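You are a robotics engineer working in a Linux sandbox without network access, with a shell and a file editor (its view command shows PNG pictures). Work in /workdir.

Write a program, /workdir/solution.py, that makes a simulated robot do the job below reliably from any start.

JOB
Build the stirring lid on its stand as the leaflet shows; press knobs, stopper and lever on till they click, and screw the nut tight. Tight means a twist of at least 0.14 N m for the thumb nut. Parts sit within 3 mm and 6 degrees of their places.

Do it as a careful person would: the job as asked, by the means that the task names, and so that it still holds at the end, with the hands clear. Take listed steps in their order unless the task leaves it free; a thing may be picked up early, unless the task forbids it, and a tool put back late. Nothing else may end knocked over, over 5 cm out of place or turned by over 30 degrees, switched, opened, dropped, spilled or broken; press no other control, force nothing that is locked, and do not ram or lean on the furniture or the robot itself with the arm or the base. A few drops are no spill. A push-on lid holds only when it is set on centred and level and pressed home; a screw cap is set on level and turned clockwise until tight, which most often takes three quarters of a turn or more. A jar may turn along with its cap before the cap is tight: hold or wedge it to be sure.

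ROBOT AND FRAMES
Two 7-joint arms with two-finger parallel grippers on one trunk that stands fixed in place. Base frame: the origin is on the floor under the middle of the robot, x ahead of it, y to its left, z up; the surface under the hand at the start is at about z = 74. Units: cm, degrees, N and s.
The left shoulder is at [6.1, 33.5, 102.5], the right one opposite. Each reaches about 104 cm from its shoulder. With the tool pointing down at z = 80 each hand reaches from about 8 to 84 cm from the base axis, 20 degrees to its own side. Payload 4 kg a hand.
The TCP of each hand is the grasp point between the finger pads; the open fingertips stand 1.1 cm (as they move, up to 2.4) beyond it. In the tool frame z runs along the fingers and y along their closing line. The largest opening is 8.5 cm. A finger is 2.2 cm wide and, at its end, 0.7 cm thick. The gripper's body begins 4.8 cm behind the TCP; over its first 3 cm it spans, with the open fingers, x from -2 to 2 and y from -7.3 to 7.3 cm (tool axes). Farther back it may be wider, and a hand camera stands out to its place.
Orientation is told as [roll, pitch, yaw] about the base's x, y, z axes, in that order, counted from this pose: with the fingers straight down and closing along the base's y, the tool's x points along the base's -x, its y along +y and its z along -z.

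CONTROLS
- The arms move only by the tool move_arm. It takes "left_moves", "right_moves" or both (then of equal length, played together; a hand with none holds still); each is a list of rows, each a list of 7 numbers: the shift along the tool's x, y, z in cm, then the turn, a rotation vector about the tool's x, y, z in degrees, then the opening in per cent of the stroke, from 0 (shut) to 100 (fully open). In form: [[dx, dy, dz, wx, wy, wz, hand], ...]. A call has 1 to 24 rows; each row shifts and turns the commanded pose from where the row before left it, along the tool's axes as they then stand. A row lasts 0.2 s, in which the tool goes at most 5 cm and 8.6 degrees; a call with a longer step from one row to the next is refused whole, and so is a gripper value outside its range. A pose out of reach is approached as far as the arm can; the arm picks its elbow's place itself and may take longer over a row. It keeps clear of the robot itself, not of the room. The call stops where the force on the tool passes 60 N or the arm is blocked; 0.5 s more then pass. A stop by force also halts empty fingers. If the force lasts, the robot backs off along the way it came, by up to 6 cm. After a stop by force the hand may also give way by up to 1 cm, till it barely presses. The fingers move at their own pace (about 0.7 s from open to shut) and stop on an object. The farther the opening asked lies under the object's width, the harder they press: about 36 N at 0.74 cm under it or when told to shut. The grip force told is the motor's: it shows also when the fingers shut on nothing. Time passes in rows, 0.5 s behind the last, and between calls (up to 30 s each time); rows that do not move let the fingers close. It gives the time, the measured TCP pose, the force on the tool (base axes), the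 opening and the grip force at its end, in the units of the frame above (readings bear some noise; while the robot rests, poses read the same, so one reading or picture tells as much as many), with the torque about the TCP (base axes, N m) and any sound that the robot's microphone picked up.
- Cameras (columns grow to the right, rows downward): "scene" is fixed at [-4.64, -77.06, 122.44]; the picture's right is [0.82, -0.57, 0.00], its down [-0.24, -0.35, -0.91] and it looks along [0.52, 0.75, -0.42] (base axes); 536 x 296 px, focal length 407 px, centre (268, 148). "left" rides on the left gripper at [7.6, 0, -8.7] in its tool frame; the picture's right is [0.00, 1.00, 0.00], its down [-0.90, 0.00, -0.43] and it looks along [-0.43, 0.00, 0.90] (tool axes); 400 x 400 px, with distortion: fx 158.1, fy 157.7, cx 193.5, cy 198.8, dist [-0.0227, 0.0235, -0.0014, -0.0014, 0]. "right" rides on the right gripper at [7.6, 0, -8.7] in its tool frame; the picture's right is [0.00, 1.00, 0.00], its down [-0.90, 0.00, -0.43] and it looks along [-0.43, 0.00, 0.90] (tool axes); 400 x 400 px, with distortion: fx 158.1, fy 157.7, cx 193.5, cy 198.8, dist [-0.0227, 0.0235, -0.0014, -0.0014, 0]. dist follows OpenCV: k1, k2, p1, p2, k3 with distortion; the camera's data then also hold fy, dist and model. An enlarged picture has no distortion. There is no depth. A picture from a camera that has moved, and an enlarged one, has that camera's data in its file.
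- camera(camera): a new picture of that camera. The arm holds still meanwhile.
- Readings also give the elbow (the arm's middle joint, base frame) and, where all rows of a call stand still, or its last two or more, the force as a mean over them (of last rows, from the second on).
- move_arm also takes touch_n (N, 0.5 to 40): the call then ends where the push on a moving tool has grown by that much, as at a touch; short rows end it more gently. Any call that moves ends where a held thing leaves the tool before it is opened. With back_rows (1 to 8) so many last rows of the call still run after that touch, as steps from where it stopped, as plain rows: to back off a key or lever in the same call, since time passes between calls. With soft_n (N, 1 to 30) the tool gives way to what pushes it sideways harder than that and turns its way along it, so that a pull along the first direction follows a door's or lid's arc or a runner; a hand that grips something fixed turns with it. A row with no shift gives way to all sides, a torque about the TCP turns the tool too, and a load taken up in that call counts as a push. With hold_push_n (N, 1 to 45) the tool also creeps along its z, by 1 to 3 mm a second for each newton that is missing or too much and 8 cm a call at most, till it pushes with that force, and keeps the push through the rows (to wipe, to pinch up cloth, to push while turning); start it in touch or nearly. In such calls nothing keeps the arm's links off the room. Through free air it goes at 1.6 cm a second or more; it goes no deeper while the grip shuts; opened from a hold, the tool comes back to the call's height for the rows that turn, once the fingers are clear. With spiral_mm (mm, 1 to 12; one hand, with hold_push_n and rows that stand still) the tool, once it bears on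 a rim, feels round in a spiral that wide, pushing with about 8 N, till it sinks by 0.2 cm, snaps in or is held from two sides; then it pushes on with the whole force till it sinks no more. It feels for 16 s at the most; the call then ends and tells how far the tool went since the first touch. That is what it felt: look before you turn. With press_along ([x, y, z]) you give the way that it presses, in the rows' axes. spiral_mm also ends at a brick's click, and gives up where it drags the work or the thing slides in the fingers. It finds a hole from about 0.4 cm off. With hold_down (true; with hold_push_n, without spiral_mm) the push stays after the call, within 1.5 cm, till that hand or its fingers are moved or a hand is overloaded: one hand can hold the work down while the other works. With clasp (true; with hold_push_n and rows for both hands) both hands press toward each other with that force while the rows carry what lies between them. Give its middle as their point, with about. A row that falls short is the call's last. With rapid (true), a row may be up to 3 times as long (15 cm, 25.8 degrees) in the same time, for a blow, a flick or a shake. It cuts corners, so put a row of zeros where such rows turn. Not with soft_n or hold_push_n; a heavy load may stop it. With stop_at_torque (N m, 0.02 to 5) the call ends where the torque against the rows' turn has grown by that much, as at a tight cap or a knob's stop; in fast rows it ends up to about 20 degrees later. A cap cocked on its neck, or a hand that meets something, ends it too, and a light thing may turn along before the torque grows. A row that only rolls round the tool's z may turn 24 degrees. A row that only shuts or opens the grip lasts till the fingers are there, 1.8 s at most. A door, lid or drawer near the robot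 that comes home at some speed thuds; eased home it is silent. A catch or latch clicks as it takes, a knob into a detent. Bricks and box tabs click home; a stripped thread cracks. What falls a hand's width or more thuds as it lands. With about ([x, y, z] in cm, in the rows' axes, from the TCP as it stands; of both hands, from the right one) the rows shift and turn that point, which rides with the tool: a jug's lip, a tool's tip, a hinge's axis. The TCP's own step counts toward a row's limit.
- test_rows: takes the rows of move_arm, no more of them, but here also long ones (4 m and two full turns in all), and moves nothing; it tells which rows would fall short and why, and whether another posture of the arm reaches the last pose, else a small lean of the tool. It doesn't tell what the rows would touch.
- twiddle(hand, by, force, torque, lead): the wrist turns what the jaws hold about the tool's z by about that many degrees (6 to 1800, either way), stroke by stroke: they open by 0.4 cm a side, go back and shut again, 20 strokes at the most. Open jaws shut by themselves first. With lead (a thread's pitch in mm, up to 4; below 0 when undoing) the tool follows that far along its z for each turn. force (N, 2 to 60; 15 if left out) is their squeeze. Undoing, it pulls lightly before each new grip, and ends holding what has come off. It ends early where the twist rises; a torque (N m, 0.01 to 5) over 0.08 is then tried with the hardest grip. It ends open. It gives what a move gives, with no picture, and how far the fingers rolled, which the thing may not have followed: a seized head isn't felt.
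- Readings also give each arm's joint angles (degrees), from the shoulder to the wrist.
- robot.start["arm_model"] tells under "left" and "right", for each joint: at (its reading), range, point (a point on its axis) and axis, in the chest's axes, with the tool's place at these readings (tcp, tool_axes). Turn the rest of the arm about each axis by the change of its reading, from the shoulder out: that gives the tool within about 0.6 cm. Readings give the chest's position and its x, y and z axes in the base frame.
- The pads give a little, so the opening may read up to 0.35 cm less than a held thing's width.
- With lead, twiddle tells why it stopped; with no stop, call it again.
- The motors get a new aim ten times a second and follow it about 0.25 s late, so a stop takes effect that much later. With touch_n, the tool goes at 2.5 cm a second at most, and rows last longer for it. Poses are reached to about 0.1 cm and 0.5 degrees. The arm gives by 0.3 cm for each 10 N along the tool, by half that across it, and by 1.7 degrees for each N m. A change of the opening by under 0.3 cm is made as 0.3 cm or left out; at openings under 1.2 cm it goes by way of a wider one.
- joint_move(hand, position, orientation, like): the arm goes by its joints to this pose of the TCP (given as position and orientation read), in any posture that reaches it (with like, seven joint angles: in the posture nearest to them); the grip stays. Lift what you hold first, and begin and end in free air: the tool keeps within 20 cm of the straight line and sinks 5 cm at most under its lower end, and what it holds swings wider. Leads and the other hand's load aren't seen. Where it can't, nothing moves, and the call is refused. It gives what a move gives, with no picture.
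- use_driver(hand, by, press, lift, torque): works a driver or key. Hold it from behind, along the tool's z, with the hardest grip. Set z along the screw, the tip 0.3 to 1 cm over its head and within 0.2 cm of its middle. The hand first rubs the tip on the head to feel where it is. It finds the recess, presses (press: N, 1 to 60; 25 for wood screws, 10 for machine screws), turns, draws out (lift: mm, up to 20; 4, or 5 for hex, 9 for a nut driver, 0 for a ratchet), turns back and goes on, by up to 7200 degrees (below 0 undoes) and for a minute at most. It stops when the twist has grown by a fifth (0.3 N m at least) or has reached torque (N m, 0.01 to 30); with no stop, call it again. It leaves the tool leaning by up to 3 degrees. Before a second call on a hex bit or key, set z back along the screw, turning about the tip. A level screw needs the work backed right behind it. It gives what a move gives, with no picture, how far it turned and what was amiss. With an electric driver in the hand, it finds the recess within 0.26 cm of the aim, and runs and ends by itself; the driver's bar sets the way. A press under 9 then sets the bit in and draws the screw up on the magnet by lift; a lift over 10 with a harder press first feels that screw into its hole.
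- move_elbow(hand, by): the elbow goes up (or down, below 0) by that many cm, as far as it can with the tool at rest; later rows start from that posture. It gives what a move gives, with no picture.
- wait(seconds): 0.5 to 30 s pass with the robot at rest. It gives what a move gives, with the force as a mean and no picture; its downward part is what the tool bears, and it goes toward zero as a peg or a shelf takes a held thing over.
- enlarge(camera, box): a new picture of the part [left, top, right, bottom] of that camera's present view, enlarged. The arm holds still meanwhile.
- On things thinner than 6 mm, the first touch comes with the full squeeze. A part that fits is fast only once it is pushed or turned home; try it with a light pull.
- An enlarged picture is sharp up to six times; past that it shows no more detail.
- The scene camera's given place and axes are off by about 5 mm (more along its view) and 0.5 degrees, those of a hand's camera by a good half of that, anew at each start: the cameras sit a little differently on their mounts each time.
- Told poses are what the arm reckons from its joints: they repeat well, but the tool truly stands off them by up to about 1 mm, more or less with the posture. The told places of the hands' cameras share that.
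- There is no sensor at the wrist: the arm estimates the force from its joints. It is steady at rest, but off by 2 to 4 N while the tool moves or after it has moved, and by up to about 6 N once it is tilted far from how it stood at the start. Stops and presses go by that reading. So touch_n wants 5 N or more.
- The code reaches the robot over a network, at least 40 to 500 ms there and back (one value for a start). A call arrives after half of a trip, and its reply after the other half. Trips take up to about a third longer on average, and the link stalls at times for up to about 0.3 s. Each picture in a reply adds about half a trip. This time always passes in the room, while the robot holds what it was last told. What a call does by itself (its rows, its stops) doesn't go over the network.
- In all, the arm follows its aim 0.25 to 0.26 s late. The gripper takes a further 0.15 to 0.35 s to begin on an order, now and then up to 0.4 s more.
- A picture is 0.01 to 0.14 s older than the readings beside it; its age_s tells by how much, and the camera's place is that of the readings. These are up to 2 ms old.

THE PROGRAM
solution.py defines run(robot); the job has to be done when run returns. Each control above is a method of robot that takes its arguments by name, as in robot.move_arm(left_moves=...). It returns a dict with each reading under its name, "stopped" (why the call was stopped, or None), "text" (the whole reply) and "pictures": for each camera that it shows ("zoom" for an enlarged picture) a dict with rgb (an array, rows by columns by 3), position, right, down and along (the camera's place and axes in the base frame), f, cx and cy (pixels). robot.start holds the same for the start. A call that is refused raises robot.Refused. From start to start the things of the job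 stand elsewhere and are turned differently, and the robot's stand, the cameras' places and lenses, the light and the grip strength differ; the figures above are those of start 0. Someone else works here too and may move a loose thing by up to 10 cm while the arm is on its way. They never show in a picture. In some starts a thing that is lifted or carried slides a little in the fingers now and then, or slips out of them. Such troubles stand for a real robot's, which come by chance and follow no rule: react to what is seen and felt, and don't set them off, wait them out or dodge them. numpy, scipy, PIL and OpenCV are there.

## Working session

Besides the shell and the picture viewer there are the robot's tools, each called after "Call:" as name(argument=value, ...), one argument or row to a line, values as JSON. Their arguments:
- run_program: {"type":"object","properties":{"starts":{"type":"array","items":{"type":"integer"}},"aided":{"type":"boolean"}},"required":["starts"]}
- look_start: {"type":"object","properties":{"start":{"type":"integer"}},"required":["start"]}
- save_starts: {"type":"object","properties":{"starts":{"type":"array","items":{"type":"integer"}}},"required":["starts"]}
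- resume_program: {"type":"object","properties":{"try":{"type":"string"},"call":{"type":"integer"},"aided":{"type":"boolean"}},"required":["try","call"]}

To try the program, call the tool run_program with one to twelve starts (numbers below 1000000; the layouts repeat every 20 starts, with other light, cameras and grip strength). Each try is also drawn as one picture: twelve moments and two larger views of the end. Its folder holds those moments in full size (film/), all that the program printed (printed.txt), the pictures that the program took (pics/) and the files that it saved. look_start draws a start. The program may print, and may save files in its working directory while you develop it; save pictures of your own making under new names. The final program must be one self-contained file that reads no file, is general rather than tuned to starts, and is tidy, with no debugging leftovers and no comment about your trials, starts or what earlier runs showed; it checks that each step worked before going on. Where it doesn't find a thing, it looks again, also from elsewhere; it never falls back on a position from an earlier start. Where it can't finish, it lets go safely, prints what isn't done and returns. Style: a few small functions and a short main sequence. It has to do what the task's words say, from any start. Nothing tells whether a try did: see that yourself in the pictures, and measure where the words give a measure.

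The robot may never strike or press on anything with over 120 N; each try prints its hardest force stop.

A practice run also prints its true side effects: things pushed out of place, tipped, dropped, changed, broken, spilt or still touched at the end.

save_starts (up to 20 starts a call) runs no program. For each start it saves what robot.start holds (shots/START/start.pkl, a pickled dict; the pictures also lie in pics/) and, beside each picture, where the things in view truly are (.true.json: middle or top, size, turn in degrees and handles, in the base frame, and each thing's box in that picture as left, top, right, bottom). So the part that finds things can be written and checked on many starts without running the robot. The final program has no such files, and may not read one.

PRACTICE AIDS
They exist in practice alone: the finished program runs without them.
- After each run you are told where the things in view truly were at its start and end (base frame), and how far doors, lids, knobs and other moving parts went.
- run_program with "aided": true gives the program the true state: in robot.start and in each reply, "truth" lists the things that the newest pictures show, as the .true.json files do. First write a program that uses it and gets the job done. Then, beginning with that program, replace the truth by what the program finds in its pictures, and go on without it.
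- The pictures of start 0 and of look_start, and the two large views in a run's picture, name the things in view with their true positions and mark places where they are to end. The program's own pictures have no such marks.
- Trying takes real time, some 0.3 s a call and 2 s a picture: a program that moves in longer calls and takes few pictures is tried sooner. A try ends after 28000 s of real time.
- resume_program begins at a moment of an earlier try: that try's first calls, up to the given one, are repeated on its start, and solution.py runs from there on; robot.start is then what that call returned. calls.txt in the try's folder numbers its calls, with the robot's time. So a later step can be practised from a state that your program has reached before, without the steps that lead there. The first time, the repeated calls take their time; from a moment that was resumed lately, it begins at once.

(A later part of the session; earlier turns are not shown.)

```bash
cd /workdir && ls -la . src && cat src/a_geom.py src/b_shape.py
```

```text
.:
total 108
drwxr-xr-x  9 agent agent 4096 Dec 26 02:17 .
drwxr-xr-x 22 root  root  4096 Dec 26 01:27 ..
drwxr-xr-x  2 agent agent 4096 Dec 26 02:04 __pycache__
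-rw-r--r--  1 agent agent 2688 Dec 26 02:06 boards.pkl
-rw-r--r--  1 agent agent 1433 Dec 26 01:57 cal.py
-rw-r--r--  1 agent agent 3709 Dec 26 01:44 collect.py
-rw-r--r--  1 agent agent 2521 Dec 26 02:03 collect2.py
-rw-r--r--  1 agent agent 8024 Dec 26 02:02 dev.py
-rw-r--r--  1 agent agent 1345 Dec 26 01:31 lib0.py
-rw-r--r--  1 agent agent 1582 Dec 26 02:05 lidm.py
-rw-r--r--  1 agent agent 4381 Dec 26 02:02 meas.py
-rw-r--r--  1 agent agent 4438 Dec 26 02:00 mounts.pkl
drwxr-xr-x  2 agent agent 4096 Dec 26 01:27 pics
drwxr-xr-x 18 agent agent 4096 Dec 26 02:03 runs
drwxr-xr-x 22 agent agent 4096 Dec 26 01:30 shots
-rw-r--r--  1 agent agent   66 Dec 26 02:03 solution.py
drwxr-xr-x  2 agent agent 4096 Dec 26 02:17 src
drwxr-xr-x  3 agent agent 4096 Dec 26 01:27 start0
-rw-r--r--  1 agent agent 1346 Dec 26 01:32 stitch.py
-rw-r--r--  1 agent agent 2290 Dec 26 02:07 t1.py
-rw-r--r--  1 agent agent 1841 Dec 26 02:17 t2.py
-rw-r--r--  1 agent agent  512 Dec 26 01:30 truths.py
drwxr-xr-x  2 agent agent 4096 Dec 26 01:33 v

src:
total 56
drwxr-xr-x 2 agent agent  4096 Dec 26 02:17 .
drwxr-xr-x 9 agent agent  4096 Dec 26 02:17 ..
-rw-r--r-- 1 agent agent  2329 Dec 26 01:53 a_geom.py
-rw-r--r-- 1 agent agent  7147 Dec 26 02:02 b_shape.py
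-rw-r--r-- 1 agent agent 10960 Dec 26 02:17 c_view.py
-rw-r--r-- 1 agent agent  6644 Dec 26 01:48 d_arm.py
-rw-r--r-- 1 agent agent  9863 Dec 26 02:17 e_parts.py
-rw-r--r-- 1 agent agent  4034 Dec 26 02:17 f_find.py
"""Builds the stirring lid on its stand, step by step as the leaflet shows.

Every part is found in the hand cameras by matching its shape, is stood upright where need be, is
measured again in the fingers, is set in its place by feel, and is looked at once more when let go.
Lengths are in cm, angles in degrees, and poses are 4 x 4 matrices in the base frame.
"""
import functools
import itertools

import cv2
import numpy as np
from scipy.spatial import ConvexHull
from scipy.spatial.transform import Rotation

X, Y, Z = np.eye(3)


class Trouble(Exception):
    """A step did not work as it should."""


# ------------------------------------------------------------------------------------------ poses

def shift(x=0.0, y=0.0, z=0.0):
    pose = np.eye(4)
    pose[:3, 3] = x, y, z
    return pose


def turn(axis, degrees=1.0):
    pose = np.eye(4)
    pose[:3, :3] = cv2.Rodrigues(np.radians(degrees) * np.asarray(axis, float))[0]
    return pose


def frame(x, y, z, origin):
    pose = np.eye(4)
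    pose[:3] = np.column_stack([x, y, z, origin])
    return pose


def inverse(pose):
    return frame(*pose[:3, :3], -pose[:3, :3].T @ pose[:3, 3])


def apply(pose, points):
    return np.asarray(points, float) @ pose[:3, :3].T + pose[:3, 3]


def placed(pose, origin):
    """The same orientation at another place."""
    return frame(*pose[:3, :3].T, origin)


def unit(vector):
    return vector / np.maximum(np.linalg.norm(vector, axis=-1, keepdims=True), 1e-12)


def angle(a, b):
    return np.degrees(np.arccos(np.clip(unit(a) @ unit(b), -1, 1)))


def swing(a, b):
    """The least turn that takes direction a to direction b."""
    axis = np.cross(a, b)
    if np.linalg.norm(axis) < 1e-9:
        axis = np.cross(a, [0.3, 0.5, 0.8])
    return turn(unit(axis), angle(a, b))


def difference(a, b):
    """Shift and rotation vector from pose a to pose b, in the axes of a."""
    step = inverse(a) @ b
    return np.r_[step[:3, 3], Rotation.from_matrix(step[:3, :3]).as_rotvec(degrees=True)]


def stepped(pose, step):
    return pose @ placed(turn(step[3:]), step[:3])


def distance(a, b):
    return np.linalg.norm(a[:3, 3] - b[:3, 3])


def heading(vector):
    return np.degrees(np.arctan2(vector[1], vector[0]))


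def wrapped(degrees, period=360.0):
    return (degrees + period / 2) % period - period / 2


# ----------------------------------------------------------------------------------------- shapes

class Piece:
    """A convex solid of one colour, lofted through counter-clockwise rings from the bottom up."""

    def __init__(self, colour, rings):
        self.colour, self.rings = colour, np.asarray(rings, float)
        self.corners = self.rings.reshape(-1, 3)
        around = np.roll(self.rings, -1, axis=1) - self.rings
        sides = unit(np.cross(around[:-1] + around[1:], np.diff(self.rings, axis=0)))
        cap = np.broadcast_to(unit(np.cross(around[0, 0], around[0, 1])), sides[:1].shape)
        faces = np.concatenate([-cap, sides, cap])
        normals = np.vstack([-cap[0, :1], sides.reshape(-1, 3), cap[0, :1]])
        anchors = np.vstack([self.rings[0, :1], self.rings[:-1].reshape(-1, 3), self.rings[-1, :1]])
        self.planes = np.column_stack([normals, (normals * anchors).sum(axis=1)])
        level = np.concatenate([self.rings, around, faces[:-1], faces[1:]], axis=2)
        rising = np.concatenate([self.rings[:-1], np.diff(self.rings, axis=0), np.roll(sides, 1, axis=1), sides], axis=2)
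        self.edges = np.concatenate([level, rising]).reshape(-1, 4, 3)

    def moved(self, pose):
        return Piece(self.colour, apply(pose, self.rings))


def lathe(colour, *profile, at=(0, 0), sides=32):
    """A solid of revolution through (radius, height) pairs."""
    around = np.linspace(0, 2 * np.pi, sides, endpoint=False)
    return Piece(colour, [np.column_stack([at[0] + radius * np.cos(around), at[1] + radius * np.sin(around),
                                           np.full(sides, height)]) for radius, height in profile])


def rod(colour, radius, bottom, top, at=(0, 0), sides=32):
    return lathe(colour, (radius, bottom), (radius, top), at=at, sides=sides)


def prism(colour, outline, bottom, top):
    return Piece(colour, [[(*corner, height) for corner in outline] for height in (bottom, top)])


def block(colour, xs, ys, zs, bevel=0.0):
    (left, right), (near, far), (bottom, top) = sorted(xs), sorted(ys), zs
    levels = [(bevel, bottom), (0, bottom + bevel), (0, top - bevel), (bevel, top)] if bevel else [(0, bottom), (0, top)]
    return Piece(colour, [[(left + cut, near + cut, z), (right - cut, near + cut, z),
                           (right - cut, far - cut, z), (left + cut, far - cut, z)] for cut, z in levels])


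def beam(colour, start, end, width, bottom, top):
    start, end = np.array(start, float), np.array(end, float)
    across = unit(end - start)[::-1] * [-1, 1] * width / 2
    return prism(colour, [start - across, end - across, end + across, start + across], bottom, top)


def hoop(colour, inner, outer, bottom, top, sides=24):
    rays = [np.array([np.cos(a), np.sin(a)]) for a in np.linspace(0, 2 * np.pi, sides + 1)]
    return [prism(colour, [inner * a, outer * a, outer * b, inner * b], bottom, top) for a, b in zip(rays, rays[1:])]


class Shape:
    """A rigid thing made of convex pieces, with points spread along the edges of the coloured ones."""

    def __init__(self, pieces, spacing=0.15, creases=True, sheen=0.0):
        self.pieces, self.creases, self.sheen = pieces, creases, sheen
        self.corners = np.vstack([piece.corners for piece in pieces])
        self.middle = (self.corners.min(axis=0) + self.corners.max(axis=0)) / 2
        self.radius = np.linalg.norm(self.corners - self.middle, axis=1).max()
        self.planes = np.vstack([piece.planes for piece in pieces])
        self.first_plane = np.cumsum([0] + [len(piece.planes) for piece in pieces[:-1]])
        self.first_corner = np.cumsum([0] + [len(piece.corners) for piece in pieces[:-1]])
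        self.colours = np.array([piece.colour for piece in pieces])
        edges = np.vstack([piece.edges for piece in pieces])
        owners = np.repeat(self.colours, [len(piece.edges) for piece in pieces])
        counts = np.maximum(np.round(np.linalg.norm(edges[:, 1], axis=1) / spacing), 1).astype(int) * (owners != "")
        along = np.concatenate([(np.arange(count) + 0.5) / max(count, 1) for count in counts])
        edges = np.repeat(edges, counts, axis=0)
        self.points = edges[:, 0] + along[:, None] * edges[:, 1]
        self.tangents, self.faces = unit(edges[:, 1]), edges[:, 2:]
        self.sharp = (self.faces[:, 0] * self.faces[:, 1]).sum(axis=1) < 0.6
        self.point_colours = np.repeat(owners, counts)

    def entries(self, eye, points):
        """How far toward each point a ray from the eye enters each piece (1 is at the point)."""
        rate = (points - eye) @ self.planes[:, :3].T
        with np.errstate(divide="ignore", invalid="ignore"):
            cross = (self.planes[:, 3] - self.planes[:, :3] @ eye) / rate
        enter = np.maximum.reduceat(np.where(rate < 0, cross, 0), self.first_plane, axis=1)
        leave = np.minimum.reduceat(np.where(rate >= 0, cross, np.inf), self.first_plane, axis=1)
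        return np.where(leave > enter, enter, np.inf)

    def outline(self, eye):
        """The edge points seen from the eye, the way out across each, and whether it bounds or creases a colour."""
        sight = unit(self.points - eye)
        facing = -(self.faces * sight[:, None]).sum(axis=2)
        shown = facing > self.sheen * self.sharp[:, None]
        index = np.flatnonzero((shown[:, 0] != shown[:, 1]) | (shown[:, 0] & self.sharp & (facing.min(axis=1) > 0.1)))
        facing, shown, faces = facing[index], shown[index], self.faces[index]
        folded = facing.min(axis=1) > 0
        outward = unit(np.cross(sight[index], self.tangents[index]))
        outward *= np.where((outward * faces[np.arange(len(index)), facing.argmin(axis=1)]).sum(axis=1) < 0, -1, 1)[:, None]
        entries = self.entries(eye, self.points[index] + 0.04 * np.where(folded[:, None], faces.sum(axis=1), outward))
        gap = (entries.min(axis=1) - 1) * np.linalg.norm(self.points[index] - eye, axis=1)
        on_itself = np.isfinite(gap) & ~folded & (self.colours[entries.argmin(axis=1)] == self.point_colours[index])
        bounds, creases = ~shown.all(axis=1) & ~on_itself, (folded | on_itself) & self.creases
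        clear = (gap > 0.25 * ~folded) & (bounds | creases)
        return index[clear], outward[clear], bounds[clear], creases[clear]


def fingertip(width):
    """How far the fingertips stand beyond the TCP at an opening."""
    return np.sqrt(5.715 ** 2 - (width / 2 - 0.55) ** 2) - 3.266


@functools.cache
def fingers(width):
    """The fingers in the tool frame: two pads with rounded ends, each with a wider part behind it."""
    arc = np.radians(np.arange(0, 91, 18))
    corner = np.column_stack([0.6 + 0.5 * np.cos(arc), 0.5 * np.sin(arc) - 0.5])
    pad = prism("dark", [(1.1, -3.75), *corner, *corner[::-1] * [-1, 1], (-1.1, -3.75)], -0.65, 0)
    back = Piece("", [block("", (-1.1, 1.1), (-5.0, -0.9), (-1.4, 0)).rings[0],
                      block("", (-0.75, 0.75), (-5.0, -0.3), (-0.65, 0)).rings[0]])
    sides = [turn(Z, yaw) @ shift(0, width / 2, fingertip(width)) @ turn(X, 90) for yaw in (0, 180)]
    return Shape([piece.moved(side) for side in sides for piece in (pad, back)], 0.1, creases=False)
```

```bash
cd /workdir && cat src/c_view.py src/d_arm.py
```

```text
# ----------------------------------------------------------------------------------------- seeing

def ramp(value, none, full):
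    return np.clip((value - none) / (full - none), 0, 1)


def tint(name, red, blue, light):
    """How much pixels look like a colour, from log(red / green), log(blue / green) and relative brightness."""
    warmth = red - blue
    if name == "blue":
        return ramp(-warmth, 0.35, 0.7)
    if name == "green":
        return ramp(-red, 0.1, 0.35) * ramp(-blue, 0.0, 0.2)
    if name == "red":
        return ramp(red + blue, 0.15, 0.5) * ramp(red, 0.3, 0.55)
    if name == "orange":
        return ramp(warmth, 0.85, 1.2) * ramp(red, 0.25, 0.4) * ramp(-blue, 0.3, 0.55)
    if name in ("yellow", "gold coil"):
        return ramp(-blue - 1.6 * red, 0.05, 0.25) * ramp(red, -0.15, -0.05)
    if name == "wood":
        return ramp(warmth, 0.35, 0.6)
    neutral = ramp(abs(warmth), 0.3, 0.1)
    if name in ("white", "steel coil"):
        return neutral * ramp(light, -1.0, 0.1)
    if name == "slate":
        return ramp(warmth, 0.1, -0.1) * ramp(light, 0.5, 0.2)
    return ramp(warmth, 0.3, 0.05) * ramp(light, 0.1, -0.3)


class View:
    """A picture with the place of its camera."""

    def __init__(self, picture, arm):
        self.rgb = picture["rgb"]
        self.smooth = cv2.GaussianBlur(self.rgb.astype(np.float32), (0, 0), 0.8)
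        self.arm, self.tool, self.width = arm, arm.pose, arm.width
        self.told = frame(picture["right"], picture["down"], picture["along"], picture["position"])
        self.focal = picture["f"]
        self.centre = np.array([picture["cx"], picture["cy"]])
        self.tints = {}

    @property
    def camera(self):
        return self.told @ self.arm.mount

    def project(self, points):
        seen = apply(inverse(self.camera), points)
        return self.centre + self.focal * seen[..., :2] / np.maximum(seen[..., 2:], 1e-3)

    def scale(self, point):
        """Pixels to a cm at a point."""
        return self.focal / max(apply(inverse(self.camera), point)[2], 1.0)

    def ray(self, pixel):
        return self.camera[:3, :3] @ unit(np.r_[pixel - self.centre, self.focal])

    def shows(self, points, blockers=(), through_fingers=False):
        """Which points are in the picture, hidden neither by the fingers nor by the blockers."""
        pixels = self.project(points)
        shown = ((pixels > 4) & (pixels < np.array(self.rgb.shape[1::-1]) - 5)).all(axis=-1)
        for shape, pose in [*blockers] + [(fingers(self.width), self.tool)] * (not through_fingers):
            back = inverse(pose)
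            shown[shown] = shape.entries(apply(back, self.camera[:3, 3]), apply(back, points[shown])).min(axis=1) > 0.998
        return shown

    def likeness(self, colour):
        if colour not in self.tints:
            logs = np.log(self.smooth * self.arm.balance + 6).astype(np.float32)
            light = logs.mean(axis=2)
            found = tint(colour, logs[..., 0] - logs[..., 1], logs[..., 2] - logs[..., 1], light - np.median(light))
            if colour.endswith("coil"):
                size = 2 * int(self.focal / 120) + 3
                found = cv2.morphologyEx(found, cv2.MORPH_CLOSE, cv2.getStructuringElement(cv2.MORPH_ELLIPSE, (size, size)))
            self.tints[colour] = cv2.GaussianBlur(found, (0, 0), 0.8)
        return self.tints[colour]


def sample(image, pixels):
    return cv2.remap(image, pixels.astype(np.float32), None, cv2.INTER_LINEAR, borderMode=cv2.BORDER_REPLICATE)


def find_edges(shape, pose, view, reach, blockers=()):
    """Looks across the outline for the picture's edges: model points, pixels, normals and strengths."""
    eye = view.camera[:3, 3]
    index, outward, bounds, creases = shape.outline(apply(inverse(pose), eye))
    points = apply(pose, shape.points[index])
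    keep = view.shows(points, blockers, shape is fingers(view.width))
    index, outward, bounds, creases, points = (values[keep] for values in (index, outward, bounds, creases, points))
    pixels = view.project(points)
    if not len(index):
        return np.zeros((0, 3)), pixels, pixels, np.zeros(0)
    normals = unit(view.project(points + 0.01 * shape.tangents[index] @ pose[:3, :3].T) - pixels)[:, ::-1] * [1, -1]
    normals *= np.sign(((view.project(points + 0.01 * outward @ pose[:3, :3].T) - pixels) * normals).sum(axis=1))[:, None]
    reach = max(reach * view.scale(points.mean(axis=0)), 2.5)
    steps = np.arange(-int(reach) - 4, int(reach) + 5)
    across = pixels[:, None] + steps[:, None] * normals[:, None]
    like = np.zeros(across.shape[:2])
    for colour in set(shape.point_colours[index]):
        mine = shape.point_colours[index] == colour
        like[mine] = sample(view.likeness(colour), across[mine])
    beside = 1.2 * normals[:, None, ::-1] * [1, -1]
    profile = sum(sample(view.smooth, across + side * beside) for side in (-1, 0, 1)) / 3
    slope = np.linalg.norm(profile[:, 4:-2] - profile[:, 2:-4], axis=2)
    drop = np.clip(like[:, :-6] + like[:, 1:-5] - like[:, 5:-1] - like[:, 6:], 0, None) / 2
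    drop = drop * bounds[:, None] + 0.45 * np.sqrt(like[:, :-6] * like[:, 6:]) * creases[:, None]
    if shape.point_colours[index[0]].endswith("coil"):
        slope = 60 * np.clip(like[:, 2:-4] - like[:, 4:-2], 0, None)
    score = np.sqrt(slope) * drop * np.exp(-0.5 * (steps[3:-3] / reach) ** 2)
    peaks = (slope[:, 1:-1] >= slope[:, :-2]) & (slope[:, 1:-1] > slope[:, 2:])
    rows, best = np.arange(len(index)), (score[:, 1:-1] * peaks).argmax(axis=1) + 1
    before, peak, after = (slope[rows, best + side] for side in (-1, 0, 1))
    offset = steps[3:-3][best] + np.clip(0.5 * (before - after) / np.minimum(before - 2 * peak + after, -1e-6), -1, 1)
    strength = ramp(drop[rows, best], 0.05, 0.4) * ramp(peak, 2, 8) * peaks[rows, best - 1]
    return shape.points[index], pixels + offset[:, None] * normals, normals, strength


def settle(misses, weights, tolerances, step, spread):
    """Robust least squares: the step that brings the misses to nothing, held near zero within the spread."""
    for _ in range(4):
        now = misses(step)
        slopes = np.column_stack([(misses(step + 0.01 * way) - now) / 0.01 for way in np.eye(len(step))])
        trust = weights / (1 + (now / tolerances) ** 2) ** 2
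        normal = slopes.T @ (trust[:, None] * slopes) + np.diag(spread ** -2.0)
        step = step - np.linalg.solve(normal, slopes.T @ (trust * now) + step / spread ** 2)
    return step


def adjust(sightings, place, spread, reach, blockers=()):
    """Finds the step for which place(step) lays each (shape, view) on the picture's edges, and the share that agrees."""
    step = np.zeros(len(spread))
    scales = [view.scale(apply(pose, shape.middle)) for (shape, view), pose in zip(sightings, place(step))]

    def misses(step):
        return np.concatenate([((view.project(apply(pose, points)) - pixels) * normals).sum(axis=1)
                               for (_, view), pose, (points, pixels, normals, _) in zip(sightings, place(step), edges)])

    for span in (reach, reach * 0.6, reach * 0.35, 0.1, 0.06):
        edges = [find_edges(shape, pose, view, span, blockers) for (shape, view), pose in zip(sightings, place(step))]
        counts = [len(edge[3]) for edge in edges]
        if sum(counts) < 8:
            return step, 0.0
        strength = np.concatenate([edge[3] for edge in edges])
        tolerances = np.maximum(0.6 * span * np.repeat(scales, counts), 1.0)
        step = settle(misses, strength * 60 / np.maximum(np.repeat(counts, counts), 40), tolerances, step, np.array(spread))
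    return step, float(np.mean(strength * (abs(misses(step)) < 1.5 * tolerances)))


FREE = (1.0, 1.0, 1.0, 15.0, 15.0, 15.0)
LEVEL = (1.0, 1.0, 1.0, 0.01, 0.01, 15.0)
SLIDING = (1.0, 1.0, 0.001, 0.01, 0.01, 15.0)


def fit(shape, pose, views, spread=FREE, axes=np.eye(4), reach=0.4, blockers=()):
    """Moves a shape, within a spread along some axes, onto the pictures; gives the pose and the share that agrees."""
    pivot = placed(axes, apply(pose, shape.middle))
    local = inverse(pivot) @ pose

    def place(step):
        """The arm's own errors let each picture stand off a little by itself."""
        pose = stepped(pivot, step[:6]) @ local
        return [shift(*view.told[:3, :2] @ own) @ pose for view, own in zip(views, step[6:].reshape(-1, 2))]

    play = [0.05 if len(views) > 1 else 0.001] * 2 * len(views)
    step, share = adjust([(shape, view) for view in views], place, [*spread, *play], reach, blockers)
    return stepped(pivot, step[:6]) @ local, share


def patch(shape, view, middle, slack):
    """The map from a picture's pixels to those of a small patch round a thing, the patch's size and its rim."""
    span = 1.3 * shape.radius + 0.4
    density = min(40 / span, 24)
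    zoom, half = density / view.scale(middle), int((span + slack) * density)
    return zoom, half - zoom * view.project(middle), 2 * half + 1, max(int(0.3 * density), 2)


def stencil(shape, pose, view, zoom, offset, size, rim):
    """Weights that add up how a colour fills a shape's silhouette, less how it fills the rim round it."""
    mask = np.zeros((size, size), np.uint8)
    corners = (16 * (zoom * view.project(apply(pose, shape.corners)) + offset)).astype(np.int32)
    for piece, pixels in zip(shape.pieces, np.split(corners, shape.first_corner[1:])):
        if piece.colour == shape.colours[0]:
            cv2.fillConvexPoly(mask, cv2.convexHull(pixels), 1, cv2.LINE_8, 4)
    band = cv2.dilate(mask, cv2.getStructuringElement(cv2.MORPH_ELLIPSE, (2 * rim + 1, 2 * rim + 1))) - mask
    return (mask / max(mask.sum(), 1) - band / max(band.sum(), 1)).astype(np.float32)


def match(shape, turns, middle, views, slack):
    """Slides a shape's silhouettes over the pictures, turn by turn; gives (score, pose) pairs, the best first."""
    frames = [patch(shape, view, middle, 0.0) for view in views]
    wide = [patch(shape, view, middle, slack) for view in views]
    likes = [cv2.warpAffine(view.likeness(shape.colours[0]), np.column_stack([zoom * np.eye(2), offset]), (size, size))
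             for view, (zoom, offset, size, _) in zip(views, wide)]
    found = []
    for pose in turns:
        pose = placed(pose, middle - pose[:3, :3] @ shape.middle)
        normal, pull, total = 0.001 * np.eye(3), 0.001 * middle, 0.0
        for view, like, small in zip(views, likes, frames):
            scores = cv2.matchTemplate(like, stencil(shape, pose, view, *small), cv2.TM_CCORR)
            _, score, _, spot = cv2.minMaxLoc(scores)
            ray = view.ray(view.project(middle) + (np.array(spot) - len(scores) // 2) / small[0])
            across = np.eye(3) - np.outer(ray, ray)
            normal, pull, total = normal + across, pull + across @ view.camera[:3, 3], total + score
        found.append((total / len(views), shift(*(np.linalg.solve(normal, pull) - middle)) @ pose))
    return sorted(found, key=lambda pair: -pair[0])

# ------------------------------------------------------------------------------------------- arms

STROKE = 8.5
DOWN = np.diag([-1.0, 1.0, -1.0, 1.0])
CAMERA = frame(Y, [-0.9026, 0, -0.4304], [-0.4304, 0, 0.9026], [7.6, 0, -8.7])


class Kinematics:
    """Postures of a seven-joint arm, from the robot's own model of it."""

    def __init__(self, model, chest, outward):
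        self.points = np.array(model["point"]) + chest
        self.axes = np.array(model["axis"])
        self.at = np.array(model["at"])
        self.range = np.array(model["range"])
        self.tool = frame(*model["tool_axes"], np.array(model["tcp"]) + chest)
        self.outward = outward
        straight = self.links(np.zeros(7))
        axes = np.array([link[:3, :3] @ axis for link, axis in zip(straight, self.axes)])
        self.signs = np.sign(np.where(np.arange(7) % 2, axes[:, 1], axes[:, 2]))
        self.straight_tool = (straight[-1] @ self.tool)[:3, :3]
        self.shoulder = np.r_[self.points[0, :2], self.points[1, 2]]
        ends = [self.shoulder, self.points[3], self.points[5], self.tool[:3, 3]]
        self.lengths = np.linalg.norm(np.diff(ends, axis=0), axis=1)

    def links(self, joints):
        moves = [shift(*point) @ turn(unit(axis), change) @ shift(*-point)
                 for point, axis, change in zip(self.points, self.axes, joints - self.at)]
        return list(itertools.accumulate(moves, np.matmul))

    def postures(self, tool):
        """The elbow-up postures that reach a pose, and how awkward each is."""
        upper, fore, hand = self.lengths
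        wrist = tool[:3, 3] - hand * tool[:3, 2]
        span = np.linalg.norm(wrist - self.shoulder)
        if not 1.0 + abs(upper - fore) < span < upper + fore - 1.5:
            return np.zeros((0, 7)), np.zeros(0)
        along = unit(wrist - self.shoulder)
        side = unit(np.cross(Z, along))
        foot = (span ** 2 + upper ** 2 - fore ** 2) / (2 * span)
        swivel = np.arange(-30.0, 51.0, 5.0)
        out = (np.outer(np.cos(np.radians(swivel)), np.cross(along, side))
               + np.outer(np.sin(np.radians(swivel)), side * self.outward))
        elbow = foot * along + np.sqrt(upper ** 2 - foot ** 2) * out
        z = unit(elbow)
        y = unit(np.cross(z, span * along - elbow))
        arm = np.stack([np.cross(y, z), y, z], axis=2)
        bend = angle(elbow[0], span * along - elbow[0])
        hand = (arm @ turn(Y, bend)[:3, :3]).transpose(0, 2, 1) @ tool[:3, :3] @ self.straight_tool.T
        joints = self.signs * np.column_stack([euler_zyz(arm), np.full(len(z), bend), euler_zyz(hand)])
        room = np.minimum(joints - self.range[:, 0], self.range[:, 1] - joints)
        room = np.column_stack([room + [0, 0, 0, 3, 0, 0, 0], abs(joints[:, 5]) - 8])
        cost = (np.clip(1 - room / 25, 0, None) ** 2).sum(axis=1) * 3 + ((swivel - 5) / 40) ** 2
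        sideways = (self.shoulder + elbow)[:, 1] * self.outward
        good = (room.min(axis=1) > 7) & (sideways < 50) & (sideways > -8)
        return joints[good], cost[good]


def euler_zyz(turns):
    return np.degrees(np.column_stack([np.arctan2(turns[:, 1, 2], turns[:, 0, 2]),
                                       np.arccos(np.clip(turns[:, 2, 2], -1, 1)),
                                       np.arctan2(turns[:, 2, 1], -turns[:, 2, 0])]))


class Arm:
    """One arm with its gripper and its camera."""

    def __init__(self, robot, side, readings):
        self.robot, self.side, self.readings = robot, side, readings
        self.outward = 1 if side == "left" else -1
        self.kinematics = Kinematics(robot.start["arm_model"][side], robot.start["chest position"], self.outward)
        self.opening = STROKE
        self.mount = np.eye(4)

    def reading(self, name):
        return np.array(self.readings[f"{self.side}_{name}"])

    @property
    def pose(self):
        tool = np.eye(4)
        tool[:3, :3] = Rotation.from_euler("xyz", self.reading("orientation"), degrees=True).as_matrix()
        return placed(tool @ DOWN, self.reading("position"))

    @property
    def width(self):
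        return float(self.reading("gripper_width"))

    def call(self, name, **arguments):
        reply = getattr(self.robot, name)(**arguments)
        self.readings.update(reply)
        return reply

    def rows(self, steps, **options):
        """Plays steps of the tool; gives the last reply."""
        rows = [[*map(float, step), 100 * self.opening / STROKE] for step in steps]
        for first in range(0, len(rows), 24):
            reply = self.call("move_arm", **{f"{self.side}_moves": rows[first:first + 24]}, **options)
            if reply["stopped"]:
                break
        return reply

    def move(self, *goals, pace=4.0, **options):
        """Goes in straight lines through the goals, at most `pace` cm a row, and comes to rest."""
        steps, now = [], self.pose
        for goal in goals:
            start, whole = now, difference(now, goal)
            count = int(max(np.linalg.norm(whole[:3]) / pace, np.linalg.norm(whole[3:]) / 8.0)) + 1
            for done in range(1, count + 1):
                after = stepped(start, whole * done / count)
                steps.append(difference(now, after))
                now = after
        return self.rows(steps + [np.zeros(6)], **options)

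    def grip(self, opening):
        self.opening = float(np.clip(opening, 0, STROKE))
        return self.rows([np.zeros(6)])

    def posture(self, tool):
        """The best posture for a pose and its cost, or None if the pose is out of reach."""
        joints, cost = self.kinematics.postures(tool)
        if not len(joints):
            return None
        cost = cost + (((joints - self.reading("joint angles")) / 200) ** 2).sum(axis=1)
        return joints[cost.argmin()], cost.min()

    def swing_to(self, tool, joints):
        angles = Rotation.from_matrix((tool @ DOWN)[:3, :3]).as_euler("xyz", degrees=True)
        return self.call("joint_move", hand=self.side, position=tool[:3, 3].tolist(),
                         orientation=angles.tolist(), like=joints.tolist())

    def look(self, point, radius):
        """An enlarged picture of what lies within the radius of a point."""
        seen = apply(inverse(self.pose @ CAMERA @ self.mount), point)
        slope = seen[:2] / seen[2]
        half = np.clip(158 * radius / seen[2] * np.sqrt(1 + slope @ slope), 33, 199)
        middle = np.clip([193.5, 198.8] + 158 * slope, half, 400 - half)
        box = [int(round(edge)) for edge in (*(middle - half), *(middle + half))]
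        return View(self.call("enlarge", camera=self.side, box=box)["pictures"]["zoom"], self)
```

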